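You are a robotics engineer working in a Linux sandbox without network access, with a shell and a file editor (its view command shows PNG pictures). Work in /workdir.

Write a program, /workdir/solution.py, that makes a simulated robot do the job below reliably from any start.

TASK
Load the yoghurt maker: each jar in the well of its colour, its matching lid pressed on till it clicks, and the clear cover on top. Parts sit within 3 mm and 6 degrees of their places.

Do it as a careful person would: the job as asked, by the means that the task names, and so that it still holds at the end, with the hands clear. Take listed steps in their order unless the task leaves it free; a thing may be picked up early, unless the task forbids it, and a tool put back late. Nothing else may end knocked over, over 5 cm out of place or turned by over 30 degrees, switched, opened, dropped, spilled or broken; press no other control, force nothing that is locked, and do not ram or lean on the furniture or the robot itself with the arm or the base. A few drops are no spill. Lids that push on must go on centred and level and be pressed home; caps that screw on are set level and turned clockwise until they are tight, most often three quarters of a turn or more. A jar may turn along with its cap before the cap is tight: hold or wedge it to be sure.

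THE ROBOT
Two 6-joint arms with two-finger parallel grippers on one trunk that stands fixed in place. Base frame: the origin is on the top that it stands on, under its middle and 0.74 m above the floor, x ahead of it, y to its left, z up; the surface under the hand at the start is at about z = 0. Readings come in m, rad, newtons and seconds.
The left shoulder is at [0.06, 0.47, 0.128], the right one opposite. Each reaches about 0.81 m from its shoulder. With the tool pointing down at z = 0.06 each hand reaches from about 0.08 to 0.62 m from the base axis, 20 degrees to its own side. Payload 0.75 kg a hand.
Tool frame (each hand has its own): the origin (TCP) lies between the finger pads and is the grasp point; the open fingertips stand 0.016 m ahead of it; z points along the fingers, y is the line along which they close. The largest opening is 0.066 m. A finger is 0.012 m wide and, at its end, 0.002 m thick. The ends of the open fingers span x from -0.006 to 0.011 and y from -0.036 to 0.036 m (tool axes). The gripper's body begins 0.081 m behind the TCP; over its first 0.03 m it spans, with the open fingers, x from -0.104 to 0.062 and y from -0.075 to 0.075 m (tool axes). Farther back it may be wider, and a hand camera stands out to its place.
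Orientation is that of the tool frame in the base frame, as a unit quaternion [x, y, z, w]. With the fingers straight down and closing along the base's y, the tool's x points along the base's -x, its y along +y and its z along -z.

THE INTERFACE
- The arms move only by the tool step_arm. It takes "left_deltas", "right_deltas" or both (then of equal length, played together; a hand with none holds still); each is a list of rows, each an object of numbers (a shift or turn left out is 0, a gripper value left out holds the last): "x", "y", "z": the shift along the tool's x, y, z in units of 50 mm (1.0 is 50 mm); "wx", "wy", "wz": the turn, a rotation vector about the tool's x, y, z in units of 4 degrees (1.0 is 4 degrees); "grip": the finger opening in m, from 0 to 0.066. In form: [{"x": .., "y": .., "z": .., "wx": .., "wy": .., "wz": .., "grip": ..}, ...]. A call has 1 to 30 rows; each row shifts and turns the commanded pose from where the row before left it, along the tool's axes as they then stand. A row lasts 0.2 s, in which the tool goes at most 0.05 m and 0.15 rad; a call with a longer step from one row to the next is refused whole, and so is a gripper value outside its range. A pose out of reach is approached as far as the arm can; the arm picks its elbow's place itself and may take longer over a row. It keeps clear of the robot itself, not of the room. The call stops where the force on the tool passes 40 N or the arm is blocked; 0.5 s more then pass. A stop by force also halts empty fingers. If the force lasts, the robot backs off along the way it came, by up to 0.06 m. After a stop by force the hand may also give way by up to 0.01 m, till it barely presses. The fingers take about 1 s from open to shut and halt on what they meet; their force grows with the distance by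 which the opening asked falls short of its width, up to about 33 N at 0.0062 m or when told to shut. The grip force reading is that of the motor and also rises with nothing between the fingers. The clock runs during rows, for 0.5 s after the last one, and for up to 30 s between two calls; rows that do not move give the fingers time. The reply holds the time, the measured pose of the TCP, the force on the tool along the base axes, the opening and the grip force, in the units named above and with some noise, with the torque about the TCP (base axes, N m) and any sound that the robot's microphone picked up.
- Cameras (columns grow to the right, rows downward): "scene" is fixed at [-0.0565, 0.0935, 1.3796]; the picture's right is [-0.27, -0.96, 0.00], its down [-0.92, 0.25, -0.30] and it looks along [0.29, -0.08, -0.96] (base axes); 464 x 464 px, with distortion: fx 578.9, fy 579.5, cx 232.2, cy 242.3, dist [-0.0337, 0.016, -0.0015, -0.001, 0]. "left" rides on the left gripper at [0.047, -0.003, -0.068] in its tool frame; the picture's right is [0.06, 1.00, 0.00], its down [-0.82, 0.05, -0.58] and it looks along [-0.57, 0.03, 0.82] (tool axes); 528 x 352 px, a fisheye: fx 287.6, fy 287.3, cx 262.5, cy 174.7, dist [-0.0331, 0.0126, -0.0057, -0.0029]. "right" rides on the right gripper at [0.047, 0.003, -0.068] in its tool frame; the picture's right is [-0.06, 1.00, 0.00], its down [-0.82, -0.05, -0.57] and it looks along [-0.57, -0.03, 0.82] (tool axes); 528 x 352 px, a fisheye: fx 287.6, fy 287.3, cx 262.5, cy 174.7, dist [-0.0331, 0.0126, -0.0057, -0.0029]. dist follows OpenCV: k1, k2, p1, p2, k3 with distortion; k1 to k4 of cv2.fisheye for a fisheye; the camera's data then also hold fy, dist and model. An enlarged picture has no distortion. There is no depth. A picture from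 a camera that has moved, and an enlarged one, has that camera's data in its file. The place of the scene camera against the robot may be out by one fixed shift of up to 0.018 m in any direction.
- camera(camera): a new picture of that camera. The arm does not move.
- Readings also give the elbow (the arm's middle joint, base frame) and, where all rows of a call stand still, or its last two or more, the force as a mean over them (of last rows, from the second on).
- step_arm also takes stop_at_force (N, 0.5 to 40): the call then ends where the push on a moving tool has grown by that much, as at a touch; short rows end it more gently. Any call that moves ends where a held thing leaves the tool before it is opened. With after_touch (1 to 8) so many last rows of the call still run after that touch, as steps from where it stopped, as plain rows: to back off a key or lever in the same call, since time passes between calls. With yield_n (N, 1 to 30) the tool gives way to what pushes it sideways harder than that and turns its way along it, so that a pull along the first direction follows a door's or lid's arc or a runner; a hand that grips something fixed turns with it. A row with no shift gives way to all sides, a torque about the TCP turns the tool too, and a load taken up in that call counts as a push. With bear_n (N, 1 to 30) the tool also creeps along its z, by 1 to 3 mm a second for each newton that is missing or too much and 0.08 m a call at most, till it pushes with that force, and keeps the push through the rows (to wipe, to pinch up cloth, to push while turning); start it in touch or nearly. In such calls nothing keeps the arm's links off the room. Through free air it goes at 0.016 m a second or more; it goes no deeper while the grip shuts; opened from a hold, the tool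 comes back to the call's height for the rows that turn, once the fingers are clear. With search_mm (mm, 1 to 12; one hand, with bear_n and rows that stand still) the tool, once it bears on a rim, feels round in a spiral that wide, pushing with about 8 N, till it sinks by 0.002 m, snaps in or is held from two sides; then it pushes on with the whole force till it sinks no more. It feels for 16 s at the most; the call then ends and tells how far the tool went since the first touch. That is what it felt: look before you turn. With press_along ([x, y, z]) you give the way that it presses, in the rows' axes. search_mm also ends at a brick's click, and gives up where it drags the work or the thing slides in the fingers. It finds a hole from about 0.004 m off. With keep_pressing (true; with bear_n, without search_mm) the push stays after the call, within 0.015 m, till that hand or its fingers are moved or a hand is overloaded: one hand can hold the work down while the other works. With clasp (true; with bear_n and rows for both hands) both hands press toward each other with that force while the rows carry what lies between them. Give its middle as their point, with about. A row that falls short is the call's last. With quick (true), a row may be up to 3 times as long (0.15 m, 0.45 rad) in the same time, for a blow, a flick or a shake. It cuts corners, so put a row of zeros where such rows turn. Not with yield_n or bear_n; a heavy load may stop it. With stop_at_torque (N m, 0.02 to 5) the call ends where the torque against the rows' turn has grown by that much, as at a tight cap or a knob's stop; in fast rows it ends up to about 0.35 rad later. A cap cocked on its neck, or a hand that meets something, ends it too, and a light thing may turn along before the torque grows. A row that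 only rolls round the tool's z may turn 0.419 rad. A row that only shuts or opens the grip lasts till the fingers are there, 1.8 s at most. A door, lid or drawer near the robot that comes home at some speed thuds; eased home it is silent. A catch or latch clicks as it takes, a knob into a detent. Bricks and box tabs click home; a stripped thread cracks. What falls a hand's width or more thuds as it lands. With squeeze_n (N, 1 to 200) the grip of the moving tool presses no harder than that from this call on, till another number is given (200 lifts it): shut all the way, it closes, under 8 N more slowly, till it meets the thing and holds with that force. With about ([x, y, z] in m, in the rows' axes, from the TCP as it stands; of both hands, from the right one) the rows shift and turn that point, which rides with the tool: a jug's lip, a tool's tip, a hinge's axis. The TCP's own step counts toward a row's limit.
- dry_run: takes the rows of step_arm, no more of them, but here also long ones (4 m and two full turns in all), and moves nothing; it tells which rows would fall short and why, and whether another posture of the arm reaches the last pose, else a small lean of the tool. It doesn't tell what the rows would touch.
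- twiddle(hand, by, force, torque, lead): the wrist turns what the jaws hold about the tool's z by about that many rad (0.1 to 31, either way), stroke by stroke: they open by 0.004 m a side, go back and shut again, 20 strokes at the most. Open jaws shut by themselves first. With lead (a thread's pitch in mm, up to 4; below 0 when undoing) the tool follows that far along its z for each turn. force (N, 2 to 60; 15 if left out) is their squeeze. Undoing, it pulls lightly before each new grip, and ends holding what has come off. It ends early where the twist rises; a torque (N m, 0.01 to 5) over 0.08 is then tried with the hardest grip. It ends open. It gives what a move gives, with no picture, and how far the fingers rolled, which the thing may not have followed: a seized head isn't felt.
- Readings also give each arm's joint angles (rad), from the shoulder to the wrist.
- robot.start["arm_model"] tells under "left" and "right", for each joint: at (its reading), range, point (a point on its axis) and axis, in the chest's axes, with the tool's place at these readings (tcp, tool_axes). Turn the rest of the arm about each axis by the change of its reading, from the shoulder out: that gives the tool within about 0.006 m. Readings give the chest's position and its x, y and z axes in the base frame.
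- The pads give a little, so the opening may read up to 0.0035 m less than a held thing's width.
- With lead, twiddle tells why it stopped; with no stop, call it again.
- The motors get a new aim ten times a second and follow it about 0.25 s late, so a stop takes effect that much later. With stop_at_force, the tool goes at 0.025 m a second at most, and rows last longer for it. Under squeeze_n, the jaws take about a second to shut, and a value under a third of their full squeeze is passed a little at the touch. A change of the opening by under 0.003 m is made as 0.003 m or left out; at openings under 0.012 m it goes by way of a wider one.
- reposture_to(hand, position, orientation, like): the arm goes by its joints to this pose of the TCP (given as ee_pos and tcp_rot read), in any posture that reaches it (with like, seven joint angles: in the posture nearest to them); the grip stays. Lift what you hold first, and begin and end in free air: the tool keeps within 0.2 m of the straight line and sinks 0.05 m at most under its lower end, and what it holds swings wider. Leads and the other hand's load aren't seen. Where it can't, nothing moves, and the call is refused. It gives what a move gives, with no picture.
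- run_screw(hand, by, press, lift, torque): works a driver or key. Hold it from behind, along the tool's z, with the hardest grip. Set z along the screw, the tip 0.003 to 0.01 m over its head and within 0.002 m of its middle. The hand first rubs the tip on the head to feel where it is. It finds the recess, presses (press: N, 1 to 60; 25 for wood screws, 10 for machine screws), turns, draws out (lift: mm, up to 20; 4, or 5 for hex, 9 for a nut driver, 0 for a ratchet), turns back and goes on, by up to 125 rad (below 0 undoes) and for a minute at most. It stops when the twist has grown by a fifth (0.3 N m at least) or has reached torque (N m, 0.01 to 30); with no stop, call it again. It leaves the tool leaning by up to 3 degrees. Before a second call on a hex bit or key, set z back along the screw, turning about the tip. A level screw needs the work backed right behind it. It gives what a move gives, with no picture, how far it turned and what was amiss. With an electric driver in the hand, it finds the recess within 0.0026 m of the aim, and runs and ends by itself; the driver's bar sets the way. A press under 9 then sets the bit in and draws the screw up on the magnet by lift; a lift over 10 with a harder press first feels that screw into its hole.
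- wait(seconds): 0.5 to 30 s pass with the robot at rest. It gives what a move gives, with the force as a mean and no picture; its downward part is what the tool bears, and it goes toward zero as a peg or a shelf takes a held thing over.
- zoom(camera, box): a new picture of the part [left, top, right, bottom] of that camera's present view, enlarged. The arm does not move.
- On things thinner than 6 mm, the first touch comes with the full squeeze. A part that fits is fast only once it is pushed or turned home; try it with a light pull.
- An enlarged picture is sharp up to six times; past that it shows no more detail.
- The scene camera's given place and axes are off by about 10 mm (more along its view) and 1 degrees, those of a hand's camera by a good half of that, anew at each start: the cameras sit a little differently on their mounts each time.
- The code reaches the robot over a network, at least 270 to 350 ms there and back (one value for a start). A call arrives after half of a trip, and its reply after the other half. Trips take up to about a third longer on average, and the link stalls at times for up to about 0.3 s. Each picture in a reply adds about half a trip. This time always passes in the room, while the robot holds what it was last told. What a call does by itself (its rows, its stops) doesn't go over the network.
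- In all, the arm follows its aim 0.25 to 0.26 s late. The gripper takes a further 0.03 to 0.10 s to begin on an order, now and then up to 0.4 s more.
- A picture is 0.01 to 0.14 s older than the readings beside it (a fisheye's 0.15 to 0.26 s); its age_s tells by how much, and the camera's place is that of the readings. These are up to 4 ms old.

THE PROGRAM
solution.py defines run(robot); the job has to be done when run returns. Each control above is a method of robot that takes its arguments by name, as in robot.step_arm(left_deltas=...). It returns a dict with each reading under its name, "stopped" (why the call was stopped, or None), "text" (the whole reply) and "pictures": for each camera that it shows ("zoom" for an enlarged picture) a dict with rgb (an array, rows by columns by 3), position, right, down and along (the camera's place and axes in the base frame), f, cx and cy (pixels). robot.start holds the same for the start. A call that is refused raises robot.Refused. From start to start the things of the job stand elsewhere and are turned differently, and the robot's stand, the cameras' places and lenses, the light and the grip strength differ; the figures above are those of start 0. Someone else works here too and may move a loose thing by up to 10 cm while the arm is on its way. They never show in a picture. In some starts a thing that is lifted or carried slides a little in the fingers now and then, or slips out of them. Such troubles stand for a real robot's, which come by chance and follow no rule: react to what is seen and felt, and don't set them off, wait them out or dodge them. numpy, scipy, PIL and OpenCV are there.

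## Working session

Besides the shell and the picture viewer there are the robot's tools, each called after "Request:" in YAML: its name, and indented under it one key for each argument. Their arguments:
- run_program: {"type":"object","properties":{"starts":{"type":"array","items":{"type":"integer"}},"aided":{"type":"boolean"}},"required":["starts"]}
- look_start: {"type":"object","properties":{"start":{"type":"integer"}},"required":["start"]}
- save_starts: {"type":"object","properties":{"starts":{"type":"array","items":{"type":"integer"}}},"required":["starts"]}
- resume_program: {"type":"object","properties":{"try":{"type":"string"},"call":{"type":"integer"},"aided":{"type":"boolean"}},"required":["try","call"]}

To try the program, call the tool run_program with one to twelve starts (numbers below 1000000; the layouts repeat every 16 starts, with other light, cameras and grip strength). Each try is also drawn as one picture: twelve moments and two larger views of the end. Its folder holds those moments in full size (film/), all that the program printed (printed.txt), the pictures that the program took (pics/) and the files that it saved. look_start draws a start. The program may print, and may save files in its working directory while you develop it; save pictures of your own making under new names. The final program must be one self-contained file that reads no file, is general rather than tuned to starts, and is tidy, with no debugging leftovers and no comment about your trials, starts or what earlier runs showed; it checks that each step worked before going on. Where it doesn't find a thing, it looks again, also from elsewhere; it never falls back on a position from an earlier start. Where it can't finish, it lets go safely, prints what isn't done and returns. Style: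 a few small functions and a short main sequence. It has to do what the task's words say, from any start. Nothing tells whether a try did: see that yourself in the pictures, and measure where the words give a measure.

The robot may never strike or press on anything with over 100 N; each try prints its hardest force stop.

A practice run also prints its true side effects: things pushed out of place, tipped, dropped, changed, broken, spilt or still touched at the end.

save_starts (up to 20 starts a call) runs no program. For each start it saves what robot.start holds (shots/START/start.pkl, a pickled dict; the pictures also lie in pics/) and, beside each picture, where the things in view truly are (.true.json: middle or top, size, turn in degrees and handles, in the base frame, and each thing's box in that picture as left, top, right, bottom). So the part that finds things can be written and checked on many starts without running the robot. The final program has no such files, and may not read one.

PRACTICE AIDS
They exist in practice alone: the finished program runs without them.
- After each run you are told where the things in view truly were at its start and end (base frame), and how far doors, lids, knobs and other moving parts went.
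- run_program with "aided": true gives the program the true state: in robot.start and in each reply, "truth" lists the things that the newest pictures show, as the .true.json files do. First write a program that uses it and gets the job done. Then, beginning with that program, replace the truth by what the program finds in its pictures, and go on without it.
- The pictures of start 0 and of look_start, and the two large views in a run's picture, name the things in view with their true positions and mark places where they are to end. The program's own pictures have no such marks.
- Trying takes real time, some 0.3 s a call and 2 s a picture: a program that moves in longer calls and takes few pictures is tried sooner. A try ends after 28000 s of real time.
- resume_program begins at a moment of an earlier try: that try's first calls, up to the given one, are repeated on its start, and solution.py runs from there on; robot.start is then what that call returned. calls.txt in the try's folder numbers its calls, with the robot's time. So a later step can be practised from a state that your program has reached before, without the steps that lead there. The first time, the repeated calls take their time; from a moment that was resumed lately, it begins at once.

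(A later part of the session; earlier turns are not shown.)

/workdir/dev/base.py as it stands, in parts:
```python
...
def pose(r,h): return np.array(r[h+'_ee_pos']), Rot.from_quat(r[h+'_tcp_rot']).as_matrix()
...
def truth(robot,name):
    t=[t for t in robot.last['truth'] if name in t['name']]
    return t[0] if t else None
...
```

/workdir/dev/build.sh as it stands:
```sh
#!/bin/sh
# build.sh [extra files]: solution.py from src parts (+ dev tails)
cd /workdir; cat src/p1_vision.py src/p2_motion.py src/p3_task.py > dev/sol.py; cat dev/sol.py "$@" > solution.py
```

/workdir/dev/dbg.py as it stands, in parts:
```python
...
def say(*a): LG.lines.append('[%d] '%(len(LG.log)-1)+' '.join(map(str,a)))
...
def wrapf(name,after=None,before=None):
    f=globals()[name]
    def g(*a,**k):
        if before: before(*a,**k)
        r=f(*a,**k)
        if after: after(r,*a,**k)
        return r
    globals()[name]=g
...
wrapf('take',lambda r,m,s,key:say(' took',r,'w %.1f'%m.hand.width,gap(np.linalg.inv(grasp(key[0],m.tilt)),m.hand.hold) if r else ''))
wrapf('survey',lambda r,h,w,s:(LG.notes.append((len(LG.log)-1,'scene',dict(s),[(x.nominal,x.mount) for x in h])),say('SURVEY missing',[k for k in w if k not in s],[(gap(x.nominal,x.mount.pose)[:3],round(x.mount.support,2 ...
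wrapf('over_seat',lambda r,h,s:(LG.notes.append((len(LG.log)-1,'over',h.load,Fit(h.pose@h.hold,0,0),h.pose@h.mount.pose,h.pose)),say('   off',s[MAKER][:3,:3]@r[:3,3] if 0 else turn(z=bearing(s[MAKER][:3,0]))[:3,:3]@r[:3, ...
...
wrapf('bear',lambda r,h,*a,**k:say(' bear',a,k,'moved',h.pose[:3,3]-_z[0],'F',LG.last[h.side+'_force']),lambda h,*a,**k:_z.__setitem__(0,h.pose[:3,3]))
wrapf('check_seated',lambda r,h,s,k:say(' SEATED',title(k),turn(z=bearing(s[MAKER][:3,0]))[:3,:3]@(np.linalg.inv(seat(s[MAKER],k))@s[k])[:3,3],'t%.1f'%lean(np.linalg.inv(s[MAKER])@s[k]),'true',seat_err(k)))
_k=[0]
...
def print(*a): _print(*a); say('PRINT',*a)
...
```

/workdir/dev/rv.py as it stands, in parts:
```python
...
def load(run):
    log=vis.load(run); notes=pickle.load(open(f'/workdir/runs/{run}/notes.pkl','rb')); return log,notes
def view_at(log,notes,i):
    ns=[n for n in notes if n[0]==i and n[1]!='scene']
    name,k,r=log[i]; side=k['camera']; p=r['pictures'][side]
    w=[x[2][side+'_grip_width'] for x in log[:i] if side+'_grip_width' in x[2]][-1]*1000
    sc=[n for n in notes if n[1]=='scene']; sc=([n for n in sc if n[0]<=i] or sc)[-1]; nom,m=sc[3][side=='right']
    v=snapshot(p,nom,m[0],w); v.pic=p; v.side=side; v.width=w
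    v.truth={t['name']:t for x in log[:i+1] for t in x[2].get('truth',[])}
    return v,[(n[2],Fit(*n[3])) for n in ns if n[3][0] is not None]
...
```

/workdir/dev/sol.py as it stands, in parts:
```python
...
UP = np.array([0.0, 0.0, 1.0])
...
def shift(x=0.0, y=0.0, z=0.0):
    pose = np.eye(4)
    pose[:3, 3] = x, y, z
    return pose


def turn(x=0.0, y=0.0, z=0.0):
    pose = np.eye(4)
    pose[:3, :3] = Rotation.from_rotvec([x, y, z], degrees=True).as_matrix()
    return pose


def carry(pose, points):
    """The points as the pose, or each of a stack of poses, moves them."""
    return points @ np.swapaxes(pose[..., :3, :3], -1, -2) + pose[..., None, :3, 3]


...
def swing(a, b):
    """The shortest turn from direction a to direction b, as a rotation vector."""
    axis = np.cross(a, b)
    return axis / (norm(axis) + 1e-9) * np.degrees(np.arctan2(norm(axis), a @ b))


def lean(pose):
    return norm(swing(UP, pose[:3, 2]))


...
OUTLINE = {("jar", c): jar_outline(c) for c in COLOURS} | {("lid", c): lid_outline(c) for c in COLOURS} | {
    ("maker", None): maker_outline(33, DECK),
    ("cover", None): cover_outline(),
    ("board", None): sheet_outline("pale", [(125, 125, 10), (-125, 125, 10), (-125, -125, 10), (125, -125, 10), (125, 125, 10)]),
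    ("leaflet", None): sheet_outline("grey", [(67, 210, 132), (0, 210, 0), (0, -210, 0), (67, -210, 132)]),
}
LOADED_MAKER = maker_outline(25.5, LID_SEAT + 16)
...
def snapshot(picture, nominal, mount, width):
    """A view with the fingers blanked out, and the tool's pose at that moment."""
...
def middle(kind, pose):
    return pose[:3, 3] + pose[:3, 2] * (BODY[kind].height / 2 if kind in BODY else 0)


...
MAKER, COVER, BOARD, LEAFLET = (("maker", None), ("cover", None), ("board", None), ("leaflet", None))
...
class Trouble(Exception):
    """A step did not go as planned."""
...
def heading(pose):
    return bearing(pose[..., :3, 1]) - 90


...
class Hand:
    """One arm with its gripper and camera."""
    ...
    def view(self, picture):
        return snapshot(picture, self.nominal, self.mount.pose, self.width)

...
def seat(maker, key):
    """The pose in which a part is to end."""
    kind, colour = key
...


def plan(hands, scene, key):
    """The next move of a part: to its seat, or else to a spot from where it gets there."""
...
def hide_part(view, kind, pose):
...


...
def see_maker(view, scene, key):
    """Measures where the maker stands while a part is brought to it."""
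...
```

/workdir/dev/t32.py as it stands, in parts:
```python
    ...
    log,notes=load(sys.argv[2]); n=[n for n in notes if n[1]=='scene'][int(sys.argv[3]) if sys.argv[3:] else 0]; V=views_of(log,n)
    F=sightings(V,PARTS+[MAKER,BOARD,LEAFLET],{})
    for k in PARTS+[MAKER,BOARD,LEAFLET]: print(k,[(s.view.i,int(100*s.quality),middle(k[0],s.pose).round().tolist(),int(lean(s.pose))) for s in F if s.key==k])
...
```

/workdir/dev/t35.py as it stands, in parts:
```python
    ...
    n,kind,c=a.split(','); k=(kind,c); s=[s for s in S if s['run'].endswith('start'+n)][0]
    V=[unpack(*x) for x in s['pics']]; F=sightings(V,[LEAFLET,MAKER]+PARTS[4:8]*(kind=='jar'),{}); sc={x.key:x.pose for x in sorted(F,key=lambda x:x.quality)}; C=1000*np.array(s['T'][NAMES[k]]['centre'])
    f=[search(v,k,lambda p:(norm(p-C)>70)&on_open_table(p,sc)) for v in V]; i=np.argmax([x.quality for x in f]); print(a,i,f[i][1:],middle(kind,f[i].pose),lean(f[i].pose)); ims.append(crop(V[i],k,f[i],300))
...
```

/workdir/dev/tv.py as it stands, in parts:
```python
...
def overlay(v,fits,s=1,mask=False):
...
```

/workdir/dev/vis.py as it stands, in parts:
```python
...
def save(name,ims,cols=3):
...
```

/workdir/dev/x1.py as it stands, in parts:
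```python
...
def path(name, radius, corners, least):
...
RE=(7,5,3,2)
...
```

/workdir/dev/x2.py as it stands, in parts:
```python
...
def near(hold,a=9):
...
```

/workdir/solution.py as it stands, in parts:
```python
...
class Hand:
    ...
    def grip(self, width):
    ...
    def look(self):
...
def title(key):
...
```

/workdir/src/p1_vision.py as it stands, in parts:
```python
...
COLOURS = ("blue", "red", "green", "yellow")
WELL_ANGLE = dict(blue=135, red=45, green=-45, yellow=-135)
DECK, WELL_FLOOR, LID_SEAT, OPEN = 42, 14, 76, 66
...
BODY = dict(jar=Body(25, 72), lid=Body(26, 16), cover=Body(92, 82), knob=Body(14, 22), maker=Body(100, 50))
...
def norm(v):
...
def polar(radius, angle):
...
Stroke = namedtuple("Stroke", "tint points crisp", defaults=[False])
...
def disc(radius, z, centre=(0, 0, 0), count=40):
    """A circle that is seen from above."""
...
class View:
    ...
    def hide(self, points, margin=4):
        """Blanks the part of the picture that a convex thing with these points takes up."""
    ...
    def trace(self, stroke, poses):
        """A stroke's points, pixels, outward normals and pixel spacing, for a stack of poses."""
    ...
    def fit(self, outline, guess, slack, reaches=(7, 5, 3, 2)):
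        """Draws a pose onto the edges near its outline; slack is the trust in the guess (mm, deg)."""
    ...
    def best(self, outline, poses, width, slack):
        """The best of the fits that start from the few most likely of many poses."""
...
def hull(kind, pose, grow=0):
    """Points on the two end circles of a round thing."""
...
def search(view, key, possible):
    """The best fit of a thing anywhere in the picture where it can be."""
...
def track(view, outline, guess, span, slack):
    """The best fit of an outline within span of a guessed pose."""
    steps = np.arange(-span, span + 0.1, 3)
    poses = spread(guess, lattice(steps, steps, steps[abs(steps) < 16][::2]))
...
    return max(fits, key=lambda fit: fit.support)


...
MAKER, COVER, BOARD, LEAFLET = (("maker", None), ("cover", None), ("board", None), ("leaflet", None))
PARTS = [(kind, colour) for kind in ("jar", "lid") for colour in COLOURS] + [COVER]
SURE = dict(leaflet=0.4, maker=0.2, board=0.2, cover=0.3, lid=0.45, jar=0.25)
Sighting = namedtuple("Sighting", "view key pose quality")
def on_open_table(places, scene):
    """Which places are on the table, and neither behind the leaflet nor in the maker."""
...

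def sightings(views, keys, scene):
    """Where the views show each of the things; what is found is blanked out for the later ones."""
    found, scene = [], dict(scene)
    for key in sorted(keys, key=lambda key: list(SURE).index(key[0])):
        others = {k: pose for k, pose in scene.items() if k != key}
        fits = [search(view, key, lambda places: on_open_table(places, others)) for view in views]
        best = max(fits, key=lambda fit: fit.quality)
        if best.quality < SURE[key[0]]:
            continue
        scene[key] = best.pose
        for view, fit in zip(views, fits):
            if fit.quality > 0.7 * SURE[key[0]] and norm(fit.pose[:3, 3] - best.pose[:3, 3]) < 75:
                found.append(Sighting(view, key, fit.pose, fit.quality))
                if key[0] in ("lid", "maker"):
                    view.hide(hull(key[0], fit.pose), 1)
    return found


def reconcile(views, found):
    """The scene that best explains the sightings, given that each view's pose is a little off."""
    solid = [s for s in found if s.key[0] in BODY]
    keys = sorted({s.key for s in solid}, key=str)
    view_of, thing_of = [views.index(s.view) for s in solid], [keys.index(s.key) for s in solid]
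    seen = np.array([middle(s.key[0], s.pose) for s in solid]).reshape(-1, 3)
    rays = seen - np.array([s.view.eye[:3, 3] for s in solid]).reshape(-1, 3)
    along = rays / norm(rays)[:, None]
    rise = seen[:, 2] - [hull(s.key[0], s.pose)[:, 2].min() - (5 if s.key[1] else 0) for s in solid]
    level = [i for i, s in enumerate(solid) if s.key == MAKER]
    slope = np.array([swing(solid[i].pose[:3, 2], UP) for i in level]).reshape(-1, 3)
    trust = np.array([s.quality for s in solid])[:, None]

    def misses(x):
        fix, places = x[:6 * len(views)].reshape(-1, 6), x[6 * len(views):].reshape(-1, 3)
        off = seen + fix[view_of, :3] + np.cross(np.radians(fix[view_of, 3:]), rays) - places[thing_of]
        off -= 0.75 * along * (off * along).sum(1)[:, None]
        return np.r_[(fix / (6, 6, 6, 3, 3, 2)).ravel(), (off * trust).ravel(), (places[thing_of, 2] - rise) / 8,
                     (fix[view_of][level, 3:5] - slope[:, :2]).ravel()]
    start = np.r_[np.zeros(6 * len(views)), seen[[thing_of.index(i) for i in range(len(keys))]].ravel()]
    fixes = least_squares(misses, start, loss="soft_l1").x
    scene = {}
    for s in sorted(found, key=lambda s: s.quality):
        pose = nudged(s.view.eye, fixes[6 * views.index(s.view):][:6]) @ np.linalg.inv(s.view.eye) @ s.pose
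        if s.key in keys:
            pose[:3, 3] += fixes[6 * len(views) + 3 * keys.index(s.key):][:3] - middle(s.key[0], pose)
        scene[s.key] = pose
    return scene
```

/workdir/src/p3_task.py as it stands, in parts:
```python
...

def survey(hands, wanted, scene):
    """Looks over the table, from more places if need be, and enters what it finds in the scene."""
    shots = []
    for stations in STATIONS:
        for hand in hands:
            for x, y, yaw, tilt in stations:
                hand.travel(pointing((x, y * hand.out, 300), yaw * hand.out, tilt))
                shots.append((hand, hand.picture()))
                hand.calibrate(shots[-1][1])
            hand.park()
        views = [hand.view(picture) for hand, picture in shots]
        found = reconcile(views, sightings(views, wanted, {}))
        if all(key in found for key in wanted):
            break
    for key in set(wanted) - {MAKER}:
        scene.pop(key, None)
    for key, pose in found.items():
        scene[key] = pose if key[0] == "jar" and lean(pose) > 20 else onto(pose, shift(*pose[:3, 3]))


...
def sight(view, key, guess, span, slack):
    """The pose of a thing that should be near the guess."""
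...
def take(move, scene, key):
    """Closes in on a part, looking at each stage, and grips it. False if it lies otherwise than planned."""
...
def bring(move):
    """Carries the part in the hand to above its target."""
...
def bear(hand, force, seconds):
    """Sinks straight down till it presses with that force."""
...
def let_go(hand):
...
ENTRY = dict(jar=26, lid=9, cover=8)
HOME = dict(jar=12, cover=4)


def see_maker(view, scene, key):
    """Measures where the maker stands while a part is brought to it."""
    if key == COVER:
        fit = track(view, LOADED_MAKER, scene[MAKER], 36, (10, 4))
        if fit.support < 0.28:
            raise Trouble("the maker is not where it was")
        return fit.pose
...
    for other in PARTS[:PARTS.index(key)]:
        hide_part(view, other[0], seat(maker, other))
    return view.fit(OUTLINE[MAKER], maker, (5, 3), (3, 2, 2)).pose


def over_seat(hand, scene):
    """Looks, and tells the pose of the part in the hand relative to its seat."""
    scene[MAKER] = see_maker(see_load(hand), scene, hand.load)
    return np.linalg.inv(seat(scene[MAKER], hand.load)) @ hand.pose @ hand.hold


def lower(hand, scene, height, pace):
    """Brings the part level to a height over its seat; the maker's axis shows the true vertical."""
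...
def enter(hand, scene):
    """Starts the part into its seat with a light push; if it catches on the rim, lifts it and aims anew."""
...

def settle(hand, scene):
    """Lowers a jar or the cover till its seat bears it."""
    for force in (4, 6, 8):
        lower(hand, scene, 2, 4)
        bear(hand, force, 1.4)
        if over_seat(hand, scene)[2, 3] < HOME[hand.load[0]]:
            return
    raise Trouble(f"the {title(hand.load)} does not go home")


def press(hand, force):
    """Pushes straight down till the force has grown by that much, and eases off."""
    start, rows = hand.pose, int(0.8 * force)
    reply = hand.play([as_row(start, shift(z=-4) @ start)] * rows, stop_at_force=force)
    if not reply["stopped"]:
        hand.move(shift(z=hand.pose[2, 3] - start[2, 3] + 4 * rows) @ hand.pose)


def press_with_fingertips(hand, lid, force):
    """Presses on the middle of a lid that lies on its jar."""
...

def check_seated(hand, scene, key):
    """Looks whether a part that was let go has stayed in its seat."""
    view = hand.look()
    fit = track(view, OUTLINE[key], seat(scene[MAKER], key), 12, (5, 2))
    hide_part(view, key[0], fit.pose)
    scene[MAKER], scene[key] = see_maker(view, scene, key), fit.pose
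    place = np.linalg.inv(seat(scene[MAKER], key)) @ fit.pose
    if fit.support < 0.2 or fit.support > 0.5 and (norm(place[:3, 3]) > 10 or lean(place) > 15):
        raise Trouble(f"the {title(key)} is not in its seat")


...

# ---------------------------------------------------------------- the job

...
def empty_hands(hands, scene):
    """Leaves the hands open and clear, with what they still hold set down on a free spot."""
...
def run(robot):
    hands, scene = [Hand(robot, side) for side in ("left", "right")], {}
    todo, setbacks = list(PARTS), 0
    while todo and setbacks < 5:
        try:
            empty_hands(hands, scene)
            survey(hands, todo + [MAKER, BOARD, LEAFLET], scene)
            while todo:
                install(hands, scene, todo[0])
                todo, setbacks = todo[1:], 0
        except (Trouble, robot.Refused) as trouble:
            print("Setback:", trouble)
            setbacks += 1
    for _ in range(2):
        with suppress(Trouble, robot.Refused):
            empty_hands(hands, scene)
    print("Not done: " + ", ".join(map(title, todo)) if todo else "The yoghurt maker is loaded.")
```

```bash
cd /workdir && cat > dev/t36.py <<'E'
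"""cover in-hand: est vs truth per look"""
import sys,glob,os,re,numpy as np
np.set_printoptions(precision=1,suppress=True,linewidth=200); V=lambda s:np.array(s.split(),float)
for run in sorted(os.path.basename(r) for a in sys.argv[1:] for r in glob.glob(f'/workdir/runs/{a}*')):
    t=open(f'/workdir/runs/{run}/trace.txt').read()
    if 'PLAN cover' not in t: continue
    t=t[t.rindex('PLAN cover'):]; L=t.split('\n'); j=[i for i,l in enumerate(L) if 'took True' in l][0]
    o=[]
    for l in L[j:]:
        m=re.search(r'off \[(.*?)\] t([\d.]+) true \[(.*?)\] t(\d+)',l)
        if m: o.append('z%d:%.1f/%+.0f'%(V(m[3])[2],np.linalg.norm((V(m[1])-V(m[3]))[:2]),float(m[2])-float(m[4])))
        if 'HOLD' in l: o.append('H')
    print(run[2:],L[0].split()[4],L[j-1].split('cover')[1][1:].replace('  ',' '),' '.join(o))
E
python dev/t36.py 015 016; grep "^\[" runs/016_start78/trace.txt | awk -F'[][]' '$2>=322' | grep -E "cover|off|took|HOLD" | cut -c1-100
```

```text
5_start3 0 s90 q53 [ 0.2 -1.5 1.4 -0.1 0.1 -0. ] H z76:2.1/+1 z31:1.3/+0 z13:0.3/-0 z14:1.0/+0 z11:1.3/-0 z14:0.2/-0 z13:1.1/-1 z0:0.6/+1 H z0:1.4/+1
5_start4 0 s88 q51 [ 0.1 -0.5 0.7 -0.1 0.2 -0. ] z81:2.5/+0 z82:1.0/-0 z31:1.4/-1 z18:1.6/-0 z12:1.0/+0 z0:0.4/+0 z0:1.3/+0
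5_start8 0 s90 q51 [ 1. -1.6 1.6 -0.2 0. -0. ] z80:4.4/+0 z79:1.3/-1 z36:2.1/-0 z19:1.8/-1 z11:0.6/+0 z2:1.2/+0 H z0:1.1/+1
6_start64 0 s87 q44 [ 1.  1.  1.3 0.1 -0.3 0. ] z79:2.9/-1 z27:1.2/+1 z11:1.7/-1 z2:2.3/-0 H z1:1.5/-0
6_start65 0 s92 q58 [ 0.1 0.7 0.3 -0.2 -0. -0. ] z79:0.5/+1 z79:1.8/-1 z36:2.3/-1 z17:1.5/-0 z14:1.4/+0 z1:1.4/+0 H z0:1.5/+2
6_start66 0 s86 q50 [0.8 0.4 1. 0. 0.1 0. ] z69:1.6/-1 z71:2.0/-1 H z25:0.6/+1 z13:1.0/-2 H z1:3.3/+2 H z1:1.7/+1
6_start69 0 s85 q49 [ 0.7 0.4 0.9 0.1 -0.1 0. ] z77:1.6/+0 z27:0.8/-1 z12:0.9/+0 z10:1.6/-1 z12:0.6/-1 z2:1.5/-0 z0:1.7/+1
6_start70 10 s89 q51 [-0.9 0.2 0.7 -0.1 0.1 0. ] z70:4.8/-0 z68:3.1/-1 z28:2.1/+0 z16:1.5/+1 z16:1.9/-0 z12:1.5/-1 z1:2.5/+1 z0:1.5/+0
6_start71 10 s88 q51 [ 0.4 -0.2 1.3 0.2 -0.2 0. ] z75:3.3/+0 z73:2.5/-1 z27:1.1/-0 z16:1.1/+0 z14:1.0/+0 z0:0.7/+1 H z0:0.3/+0
6_start74 0 s90 q51 [ 0.9 0.2 1.2 0.1 -0.3 0. ] z77:1.9/+0 z28:0.8/-0 z14:0.6/+1 z1:0.6/+0 z0:1.1/+0
6_start75 0 s94 q57 [ 1.  0.  1.1 0.1 -0.3 0. ] z82:2.7/+0 z28:1.0/-1 z13:1.0/-1 z11:1.0/-1 z2:1.5/-1 H z0:1.0/+1
6_start76 0 s83 q48 [ 0.8 -0.6 1.1 -0. -0.2 0. ] H z76:0.7/+0 z75:1.1/+0 z32:0.8/-0 z17:1.0/-1 z11:0.0/-1 z1:1.3/-1 H z0:0.9/+1
6_start77 0 s91 q53 [-0.2 0.4 0.5 0.2 0.2 -0. ] z79:4.4/-1 z79:0.9/-0 z33:0.8/-1 z19:1.2/-1 z10:0.6/-1 z3:1.1/-1 H z0:0.4/+1
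6_start78 0 s90 q45 [0.2 1.5 0.8 0.5 0.2 0. ] z80:2.4/+1 z80:3.2/+1 z32:2.8/-1 z14:2.1/+0 z13:3.1/-2 z10:3.0/-3 H z2:1.2/+1 H z1:1.3/+2
6_start79 10 s87 q47 [ 0.6 0.1 0.6 -0.1 -0.2 -0. ] z71:0.7/-0 z76:3.2/-0 z24:1.2/+0 z12:1.0/+0 z15:1.8/-0 z11:1.6/+0 z1:1.3/+1 H z0:1.1/+0
[325] PLAN cover right tilt 0 roll 0 to [204.9 -77.2  52.6] final cost [0.4 0. ]
[328]   track cover s67 q46 [-3.5  4.8  0.4  0.3  0.8 -0. ]
[330]   track cover s72 q36 [ 1.5 -0.6 -1.1  0.4 -0.4 -0. ]
[332]   track cover s78 q44 [ 0.3 -0.4 -0.4 -0.1 -0.3 -0. ]
[334]   track cover s79 q44 [ 0.3 -0.2 -0.3 -0.1 -0.  -0. ]
[336]   track cover s90 q45 [0.2 1.5 0.8 0.5 0.2 0. ]
[336]  took True w 26.9 [ 1.1 -0.1 -0.8 -0.1  0.4 -0.4]
[339]   track cover s69 q30 [-0.1  0.  -0.1 -0.   0.1 -0. ]
[339]    off [-8.8 -8.6 81.1] t4.6 true [-7. -7. 80.] t4 Fz -5.8
[341]   track cover s63 q25 [-0.2 -0.3 -0.1 -0.2  0.2  0. ]
[341]    off [-0.3  0.2 80.9] t1.7 true [ 0. -3. 80.] t1 Fz 1.9
[343]   track cover s73 q33 [-0.3 -0.3 -0.3 -0.3  0.3  0. ]
[343]    off [ 0.6 -1.3 32.7] t0.8 true [ 0. -4. 32.] t2 Fz -0.3
[345]   track cover s69 q30 [-0.3 -0.3 -0.2 -0.3  0.3  0. ]
[345]    off [ 0.6 -1.7 15.4] t2.5 true [-1. -3. 14.] t2 Fz 2.9
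[347]   track cover s76 q34 [-0.4 -0.4 -0.2 -0.3  0.3 -0. ]
[347]    off [-0.9  1.8 14.7] t1.1 true [-4.  2. 13.] t3 Fz -3.8
[349]   track cover s74 q32 [-0.4 -0.4 -0.2 -0.3  0.3 -0. ]
[349]    off [ 0.9 -0.6 11.8] t0.1 true [-2.  0. 10.] t3 Fz -3.8
[351]   track cover s81 q35 [-3.  -1.2 -0.  -1.   2.5 -0. ]
[351]   HOLD [ 2.9  1.4 -0.1 -1.2  2.5  0. ]
[351]    off [-1.5  0.9  3.7] t2.4 true [-2.  2.  2.] t1 Fz 7.0
[354]   track cover s83 q36 [-3.3 -1.1  0.4 -0.8  2.8 -0. ]
[354]   HOLD [ 3.   1.7 -0.7 -1.5  2.5  0. ]
[354]    off [-1.8 -0.3  2.8] t2.5 true [-2.  1.  1.] t1 Fz 6.1
[358]   track cover s72 q40 [-1.8 -1.5  0.5 -1.3  3.4 -0.1]
[358]  SEATED cover [-2.1 -1.4  0.3] t3.1 true [-2.  1.  0.] t0
```

```bash
cd /workdir && cat > dev/b5.py <<'E'
"""cover phase: maker fit variants vs truth. X='code'"""
import sys; sys.path.insert(0,'/workdir/dev')
from rv import *
import sol
from multiprocessing import Pool
if not os.path.exists('/workdir/dev/cover.pkl'):
    B=[]
    for run in sorted(os.path.basename(r) for a in os.environ.get('RUNS','014 015 016').split() for r in glob.glob(f'/workdir/runs/{a}*')):
        log,notes=load(run); seq=[]
        for n in notes:
            if n[1]=='scene': prior=n[2][MAKER]; sc=n
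            if n[1]=='maker': prior,before=n[3][0],prior
            if n[1]!='over' or n[2]!=COVER: continue
            v,fits=view_at(log,notes,n[0]); pic=dict(v.pic); pic['rgb']=cv2.imencode('.png',pic['rgb'])[1]; nom,mt=sc[3][v.side=='right']
            m,t=v.truth['yoghurt maker'],v.truth['clear cover']; MT=shift(*1000*np.array(m['centre'][:2]))@turn(z=m['yaw'])
            seq.append(dict(run=run,i=n[0],pic=pic,cam=(nom,mt[0],v.width),M=prior,prior=before,held=n[3][0],true=carry(np.linalg.inv(MT),1000*np.array([t['centre']]))[0],lean=t['tilt']))
        if seq: B.append(seq)
    pickle.dump(B,open('/workdir/dev/cover.pkl','wb'))
B=pickle.load(open('/workdir/dev/cover.pkl','rb'))
exec(os.environ.get('X',''),sol.__dict__); globals().update({k:v for k,v in sol.__dict__.items() if k[0]!='_'})
def unpack(p,cam):
    p=dict(p); p['rgb']=cv2.imdecode(p['rgb'],1); v=snapshot(p,*cam); v.pic=p; return v
def job(j):
    M=B[j][0]['prior']; out=[]
    for b in B[j]:
        v=unpack(b['pic'],b['cam']); hide_part(v,'cover',b['held']); M=see_maker(v,{MAKER:M},COVER); P=np.linalg.inv(M)@b['held']
        e=(turn(z=-heading(v.tool))@M)[:3,:3]@(middle('cover',P)-b['true']); w=(turn(z=-heading(v.tool))@M)[:3,:3]@swing(UP,P[:3,2])
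        out.append((np.r_[b['true'][2]-83,e,lean(P)-b['lean'],w[:2],b['lean']],M))
    return out
if __name__=='__main__':
    RR=Pool(2).map(job,range(len(B))); R=np.array([x[0] for r in RR for x in r])
    for name,m in (('high',R[:,0]>50),('mid',(R[:,0]<=50)&(R[:,0]>5)),('down',R[:,0]<=5)): print(name,m.sum(),'mean',R[m,1:5].mean(0),'sd',R[m,1:5].std(0),'max',abs(R[m,1:5]).max(0))
    m=(R[:,0]<1)&(R[:,7]==0); print('seated tilt mean',R[m,5:7].mean(0),'sd',R[m,5:7].std(0),'max',abs(R[m,5:7]).max(0))
    if sys.argv[1:]:
        ims=[]
        for a in sys.argv[1:]:
            n,k=a.split(','); j=[j for j in range(len(B)) if B[j][0]['run'].endswith('t'+n)][0]; b=B[j][int(k)]; v=unpack(b['pic'],b['cam']); im=overlay(v,[],1.45); M=RR[j][int(k)][1]
            for O,P,c in ((OUTLINE[MAKER]+LOADED_MAKER[:4],M,(0,255,255)),(OUTLINE[COVER],b['held'],(255,0,255))):
                for s in O:
                    for q in v.trace(s,P[None])[1][0]:
                        if np.isfinite(q).all(): cv2.circle(im,tuple(int(x) for x in (q+.5)*1.45),1,c,-1)
            ims.append(im)
        vis.save('x',ims,2)
E
python dev/b5.py 78,0 78,5 65,4 74,2
```

```text
high 31 mean [ 0.5  0.5 -0.1 -0.2] sd [1.4 1.7 0.7 0.7] max [4.8 3.5 2.3 1.6]
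mid 58 mean [ 0.3  0.   0.2 -0.3] sd [0.9 1.2 0.7 0.7] max [2.4 3.  2.  2.8]
down 38 mean [0.1 0.  0.3 0.5] sd [0.9 1.  0.7 0.7] max [1.9 2.3 1.9 2.5]
seated tilt mean [0.2 0.2] sd [0.4 0.7] max [0.8 1.9]
```

View /workdir/pics/x.png

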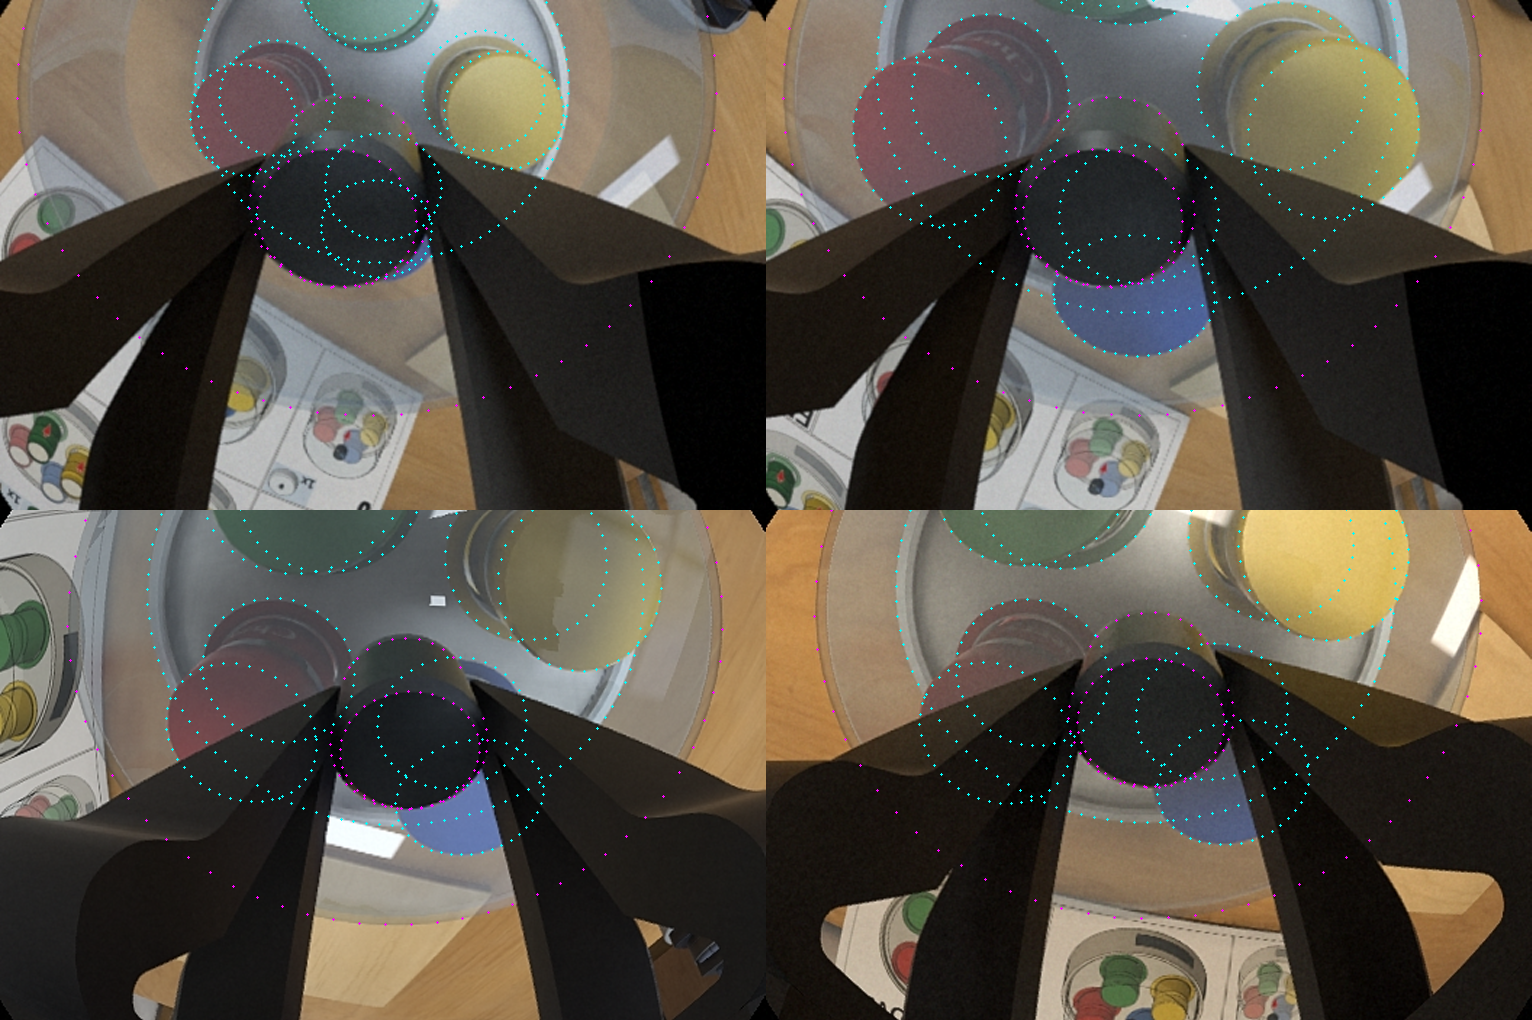

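```bash
cd /workdir && cat > dev/x4.py <<'E'
RINGS=OUTLINE[MAKER][:4]; LIDS=LOADED_MAKER[:4]; RIM=LOADED_MAKER[4:]; CR=[Stroke('grey',RIM[0].points,True)]
LC=[Stroke(c,disc(25.1,92,polar(56,WELL_ANGLE[c])),True) for c in COLOURS]
HIDE=0; SL=(5,3); RE=(3,2,2)
def see_maker(view,scene,key):
    M=track(view,LOADED_MAKER,scene[MAKER],36,(10,4)).pose
    if HIDE:
        for other in PARTS[:8]: hide_part(view, other[0], seat(M, other))
    return view.fit(O2,M,SL,RE).pose
E
for v in "O2=RINGS+LIDS+RIM" "O2=RINGS+RIM;HIDE=1" "O2=RINGS+RIM;HIDE=1;RE=(5,3,2,2)" "O2=RINGS+LIDS+RIM+RIM" "O2=RINGS+LC+RIM"; do echo $v; X="exec(open('dev/x4.py').read());$v" python dev/b5.py | grep -v high; done
```

```text
O2=RINGS+LIDS+RIM
mid 58 mean [ 0.3  0.   0.3 -0.3] sd [0.9 1.1 0.7 0.8] max [2.5 2.9 2.  2.8]
down 38 mean [0.  0.  0.4 0.5] sd [0.8 0.9 0.7 0.8] max [1.7 1.9 1.9 2.4]
seated tilt mean [0.1 0.2] sd [0.4 0.8] max [1. 2.]
O2=RINGS+RIM;HIDE=1
mid 58 mean [ 0.2  0.1 -0.2 -0.3] sd [0.7 0.5 0.4 0.6] max [2.1 2.1 1.3 2.7]
down 38 mean [ 0.2  0.2 -0.1  0.5] sd [0.7 0.6 0.5 0.6] max [1.5 1.6 1.1 2.5]
seated tilt mean [0.  0.2] sd [0.3 0.6] max [0.6 1.7]
O2=RINGS+RIM;HIDE=1;RE=(5,3,2,2)
mid 58 mean [ 0.3  0.1 -0.1 -0.3] sd [0.7 0.6 0.4 0.6] max [2.2 2.1 1.5 2.7]
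down 38 mean [ 0.2  0.3 -0.2  0.6] sd [0.7 0.6 0.5 0.6] max [1.5 1.4 1.1 2.4]
seated tilt mean [0.  0.2] sd [0.3 0.6] max [0.7 1.7]
O2=RINGS+LIDS+RIM+RIM
mid 58 mean [ 0.3  0.   0.2 -0.4] sd [0.8 1.1 0.6 0.8] max [2.3 3.  1.9 2.7]
down 38 mean [0.1 0.1 0.3 0.5] sd [0.8 0.9 0.7 0.7] max [1.7 1.9 1.8 2.4]
seated tilt mean [0.1 0.3] sd [0.4 0.7] max [1.  2.1]
O2=RINGS+LC+RIM
mid 58 mean [ 0.2 -0.1  0.1 -0.3] sd [0.8 0.9 0.6 0.7] max [1.9 2.6 1.4 2.6]
down 38 mean [-0.   0.   0.1  0.4] sd [0.8 0.8 0.6 0.6] max [1.4 1.6 1.2 2.1]
seated tilt mean [0.1 0.1] sd [0.3 0.7] max [0.8 1.8]
```

```bash
cd /workdir && python - <<'E'
p=open('src/p3_task.py').read()
old=p[p.index("def see_maker"):p.index("def over_seat")]
new='''def see_maker(view, scene, key):
    """Measures where the maker stands while a part is brought to it."""
    if key == COVER:
        maker, support, _ = track(view, LOADED_MAKER, scene[MAKER], 36, (10, 4))
        if support < 0.28:
            raise Trouble("the maker is not where it was")
    else:
        maker = sight(view, MAKER, scene[MAKER], 36, (10, 4))
    for other in PARTS[:PARTS.index(key)]:
        hide_part(view, other[0], seat(maker, other))
    return view.fit(OUTLINE[MAKER], maker, (5, 3), (4, 3, 2)).pose


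'''
p=p.replace(old,new)
open('src/p3_task.py','w').write(p)
p=open('src/p1_vision.py').read()
p=p.replace('''    fits = view.fit(outline, guess, slack), view.best(outline, poses, 3.5, slack)
    return max(fits, key=lambda fit: fit.support)
''','''    near, far = view.fit(outline, guess, slack), view.best(outline, poses, 3.5, slack)
    return far if far.support > near.support + 0.04 else near
''')
open('src/p1_vision.py','w').write(p)
E
cat > dev/exp_cover.py <<'E'

def experiment(robot):
    robot.start=dict(pickle.load(open('/workdir/runs/016_start78/log.pkl','rb'))[0][2],**robot.start)
    hands, scene = [Hand(robot, side) for side in ("left", "right")], {}
    empty_hands(hands,scene); survey(hands,[COVER,MAKER,BOARD,LEAFLET],scene)
    move=plan(hands,scene,COVER); take(move,scene,COVER); hand=move.hand
    s0=seat
    for d in [(3,0),(0,3),(-4,0),(0,-4),(5,0),(0,5.5),(-6,0)]:
        globals()['seat']=lambda m,k:shift(*d)@s0(m,k) if k==COVER else s0(m,k)
        say('OFFSET',d)
        try: bring(move); enter(hand,scene); settle(hand,scene)
        except Trouble as e: say('TROUBLE',e)
    let_go(hand)
E
dev/build.sh dev/dbg.py dev/exp_cover.py; python dev/b5.py; sed -n 322,328p runs/016_start78/calls.txt | cut -c1-150
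```

```text
high 31 mean [ 0.2  0.2 -0.4 -0.2] sd [1.3 0.9 0.4 0.5] max [4.3 2.4 1.  1.5]
mid 58 mean [ 0.2  0.1 -0.1 -0.3] sd [0.7 0.6 0.4 0.6] max [2.2 2.1 1.2 2.7]
down 38 mean [ 0.2  0.2 -0.1  0.6] sd [0.7 0.6 0.5 0.6] max [1.4 1.7 1.2 2.4]
seated tilt mean [0.  0.2] sd [0.3 0.6] max [0.7 1.7]
322 480.5 s step_arm
323 482.5 s step_arm
324 483.5 s step_arm
325 483.9 s camera
326 488.9 s step_arm
327 490.8 s step_arm
328 491.1 s camera
```

Request:
resume_program:
  try: "016_start78"
  call: 325
  aided: true

```text
start 78: the program ran to its end; ended at 721 s after 179 calls; force stops 0; side effects: none; picture: runs/017_start78/film.png
truly, at the start (base frame, m): yoghurt maker middle [0.217, -0.065, 0.025], turned -91.0 degrees; cherry yoghurt jar middle [0.261, 0.232, 0.046], turned -163.0 degrees; blueberry yoghurt jar middle [0.437, 0.31, 0.025], turned -87.0 degrees; lemon yoghurt jar middle [0.304, 0.333, 0.046], turned 98.0 degrees; apple yoghurt jar middle [0.353, 0.223, 0.046], turned 57.0 degrees; clear cover middle [0.233, -0.315, 0.041], turned 175.0 degrees; red jar lid middle [0.272, 0.119, 0.018], turned 26.0 degrees; blue jar lid middle [0.115, 0.115, 0.015], turned 165.0 degrees; yellow jar lid middle [0.217, 0.355, 0.017], turned -124.0 degrees; green jar lid middle [0.182, 0.2, 0.018], turned 109.0 degrees; light switch rocker middle [0.635, 0.45, 0.353], turned to -7.0 degrees (shut -7.0, open 7.0); yoghurt board middle [0.245, 0.225, 0.005], turned -90.0 degrees; yoghurt leaflet middle [0.499, -0.056, 0.133], turned -87.0 degrees
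truly, at the end (base frame, m): yoghurt maker middle [0.217, -0.065, 0.025], turned -91.0 degrees; cherry yoghurt jar middle [0.256, -0.106, 0.05], turned 107.0 degrees; blueberry yoghurt jar middle [0.256, -0.025, 0.05], turned 47.0 degrees; lemon yoghurt jar middle [0.178, -0.026, 0.05], turned 23.0 degrees; apple yoghurt jar middle [0.178, -0.103, 0.05], turned -11.0 degrees; clear cover middle [0.212, -0.066, 0.088], turned 173.0 degrees; red jar lid middle [0.256, -0.106, 0.084], turned -2.0 degrees; blue jar lid middle [0.256, -0.025, 0.084], turned 99.0 degrees; yellow jar lid middle [0.178, -0.026, 0.084], turned 72.0 degrees; green jar lid middle [0.178, -0.103, 0.084], turned 56.0 degrees; yoghurt leaflet middle [0.499, -0.056, 0.133], turned -87.0 degrees; yoghurt board middle [0.245, 0.225, 0.005], turned -90.0 degrees; light switch rocker middle [0.635, 0.45, 0.353], turned to -7.0 degrees (shut -7.0, open 7.0)
truly, parts that move: light switch rocker turns from -7 (shut) to 7 (open) degrees: -7 at the start, -7 to -7 on the way, -7 at the end
```

```bash
cd /workdir && grep "^\[" runs/017_start78/trace.txt | awk '/OFFSET/{print;n=0} /off/{l2=l;l=$0} /entered|TROUBLE/{print l2; print l; print} /bear/{b=1} /off/&&b{print;b=0}' | cut -c1-90
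```

```text
[33] OFFSET (3, 0)
[44]    off [ 0.5 -0.8 10.4] t0.4 true [ 0.  0. 11.] t0 Fz -0.3
[46]    off [-1.7  0.5  1.5] t0.5 true [-2.  0.  2.] t0 Fz 1.9
[46]  entered
[49]    off [-2.1  0.6  0.1] t1.4 true [-2.  1.  0.] t0 Fz 6.1
[49] OFFSET (0, 3)
[61]    off [ 0.6  0.3 14.8] t0.5 true [ 1.  0. 16.] t1 Fz -3.9
[63]    off [-1.  -2.5  1. ] t0.8 true [-1. -2.  1.] t0 Fz 1.3
[63]  entered
[66]    off [ 0.1 -1.5 -0.8] t0.4 true [ 0. -1.  0.] t0 Fz 7.0
[66] OFFSET (-4, 0)
[74]    off [ 0.9  0.9 13.1] t0.2 true [ 1.  1. 14.] t0 Fz 1.8
[76]    off [ 2.6 -1.   0.9] t0.3 true [ 2. -1.  2.] t0 Fz 2.2
[76]  entered
[79]    off [ 3.7  1.5 -1. ] t0.6 true [3. 2. 0.] t0 Fz 7.6
[79] OFFSET (0, -4)
[88]    off [ 0.5  0.8 11.7] t0.3 true [ 0.  1. 12.] t0 Fz 1.3
[90]    off [0.4 2.9 2.2] t0.5 true [-1.  2.  2.] t1 Fz 2.2
[90]  entered
[93]    off [-0.5  2.6  2.9] t2.5 true [-1.  1.  4.] t3 Fz 6.0
[93] OFFSET (5, 0)
[105]    off [-0.6 -0.1 10.4] t0.4 true [-1.  0. 11.] t0 Fz 1.2
[107]    off [-2.5  0.9  2.2] t1.7 true [-4.  1.  3.] t2 Fz 8.4
[107]  entered
[110]    off [-2.4  1.6  4.7] t0.7 true [-3.  2.  5.] t1 Fz 8.4
[113]    off [-2.7  2.   3.3] t1.2 true [-3.  1.  4.] t2 Fz 7.3
[113] OFFSET (0, 5.5)
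[147]    off [ 0.4  0.4 10.9] t1.1 true [ 1.  -0.5 12. ] t1 Fz -1.9
[149]    off [ 0.1 -2.5  3.5] t1.2 true [ 0.  -2.5  4. ] t2 Fz 1.2
[149]  entered
[152]    off [ 2.6 -0.6  5.4] t0.9 true [ 3.  -1.5  7. ] t1 Fz 5.4
[155]    off [ 3.2 -1.6  5.1] t0.4 true [ 3.  -1.5  7. ] t1 Fz 9.7
[158]    off [ 2.9 -0.6  4.2] t1.7 true [ 3.  -2.5  5. ] t2 Fz 12.2
[155]    off [ 3.2 -1.6  5.1] t0.4 true [ 3.  -1.5  7. ] t1 Fz 9.7
[158]    off [ 2.9 -0.6  4.2] t1.7 true [ 3.  -2.5  5. ] t2 Fz 12.2
[158] TROUBLE the cover does not go home
[158] OFFSET (-6, 0)
[168]    off [ 0.3  0.3 11.1] t0.3 true [ 0.  0. 12.] t1 Fz 2.0
[170]    off [-1.  -1.1  3.7] t3.4 true [ 0. -1.  5.] t3 Fz 8.7
[170]  entered
[173]    off [-2.1 -1.3  5.8] t2.0 true [ 0. -1.  7.] t2 Fz 5.6
[176]    off [-2.  -0.1  3.9] t3.2 true [ 0. -1.  5.] t3 Fz 10.4
```

```bash
cd /workdir && python - <<'E'
p=open('src/p1_vision.py').read()
old=p[p.index("def sightings("):p.index("def reconcile(")]
new='''def sightings(views, keys, thorough):
    """Where the views show each of the things; what is found is blanked out for the later ones.

    A thorough search is content with less likeness, and looks into the maker too."""
    found, scene = [], {}
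    for key in sorted(keys, key=lambda key: list(SURE).index(key[0])):
        fits = [search(view, key, lambda places: on_open_table(places, scene)) for view in views]
        best, sure = max(fits, key=lambda fit: fit.quality), SURE[key[0]] * (0.6 if thorough else 1)
        if best.quality < sure:
            continue
        masks = key[0] in ("lid", "leaflet") or key == MAKER and not thorough
        if masks:
            scene[key] = best.pose
        for view, fit in zip(views, fits):
            if fit.quality > 0.7 * min(best.quality, SURE[key[0]]) and norm(fit.pose[:3, 3] - best.pose[:3, 3]) < 75:
                found.append(Sighting(view, key, fit.pose, fit.quality))
                if masks and key[0] in BODY:
                    view.hide(hull(key[0], fit.pose), 1)
    return found


'''
p=p.replace(old,new)
open('src/p1_vision.py','w').write(p)
p=open('src/p3_task.py').read()
p=p.replace("def survey(hands, wanted, scene):","def survey(hands, wanted, scene, thorough):")
p=p.replace('''sightings(views, wanted, {}))
        if all(key in found for key in wanted):''','''sightings(views, wanted, thorough))
        if not thorough and all(key in found for key in wanted):''')
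p=p.replace("[MAKER, BOARD, LEAFLET], scene)","[MAKER, BOARD, LEAFLET], scene, thorough=setbacks > 1)")
p=p.replace("HOME = dict(jar=12, cover=4)","HOME = dict(jar=12, cover=2.2)")
old=p[p.index("def settle("):p.index("def press(")]
new='''def settle(hand, scene):
    """Lowers a jar or the cover till its seat bears it."""
    for force in (4, 5, 6, 7):
        lower(hand, scene, 2, 4)
        bear(hand, force, 1.4)
        if over_seat(hand, scene)[2, 3] < HOME[hand.load[0]]:
            return
    raise Trouble(f"the {title(hand.load)} does not go home")


'''
p=p.replace(old,new)
old=p[p.index("def check_seated("):p.index("# ---------------------------------------------------------------- the job")]
new='''def is_seated(hand, scene, key):
    """Looks whether a part that was let go has stayed in its seat."""
    view = hand.look()
    fit = track(view, OUTLINE[key], seat(scene[MAKER], key), 12, (5, 2))
    if fit.support < 0.2:
        raise Trouble(f"the {title(key)} does not show at its seat")
    hide_part(view, key[0], fit.pose)
    scene[MAKER], scene[key] = see_maker(view, scene, key), fit.pose
    place = np.linalg.inv(seat(scene[MAKER], key)) @ fit.pose
    return fit.support < 0.5 or norm(place[:2, 3]) < 10 and place[2, 3] < HOME[key[0]] + 1


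def snap_on(hand, scene):
    """Presses the lid in the hand till it clicks: first in the grip, then harder with the fingertips."""
    key, hand.load = hand.load, None
    scene[key] = seat(scene[MAKER], key)
    if not hand.clicked:
        press(hand, 20)
    let_go(hand)
    for force in (25, 33):
        if not hand.clicked and is_seated(hand, scene, key):
            press_with_fingertips(hand, scene[key], force)
    return hand.clicked


def seat_part(move, scene):
    """Puts the part in the hand into its seat, lets go, and tells whether it sits."""
    hand, key = move.hand, move.hand.load
    bring(move)
    enter(hand, scene)
    if key[0] == "lid":
        return snap_on(hand, scene)
    settle(hand, scene)
    let_go(hand)
    return is_seated(hand, scene, key)


'''
p=p.replace(old,new).replace("HOME = dict(jar=12, cover=2.2)","HOME = dict(jar=12, lid=9, cover=2.2)")
open('src/p3_task.py','w').write(p)
p=open('dev/dbg.py').read()
p=p.replace("""wrapf('check_seated',lambda r,h,s,k:say(' SEATED',title(k)""","""wrapf('is_seated',lambda r,h,s,k:say(' SEATED',r,title(k)""").replace("wrapf('survey',lambda r,h,w,s:","wrapf('survey',lambda r,h,w,s,**k:")
open('dev/dbg.py','w').write(p)
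E
sed -i 's/,{}); sc=/,False); sc=/' dev/b3.py dev/t35.py; sed -i 's/LEAFLET\],{})/LEAFLET],False)/' dev/t32.py
cat > dev/exp_drop.py <<'E'

_over=over_seat; _done=set()
DROPS={('jar','red'):(30,20,-45),('lid','blue'):(-35,-35,-10),('lid','green'):(0,70,0)}
def over_seat(hand,scene):
    k=hand.load
    if k in DROPS and k not in _done:
        _done.add(k); c=scene[MAKER][:3,3]-hand.pose[:3,3]; c[2]=0; c/=norm(c)
        d={'red':45*c-50*UP,'blue':45*c-25*UP,'green':-75*c}[k[1]]
        hand.move(shift(*d)@hand.pose); say('DROP',k); hand.grip(OPEN)
    return _over(hand,scene)
E
dev/build.sh dev/dbg.py dev/exp_drop.py; python -c "import ast;ast.parse(open('/workdir/solution.py').read())"
```

```text
(no output)
```

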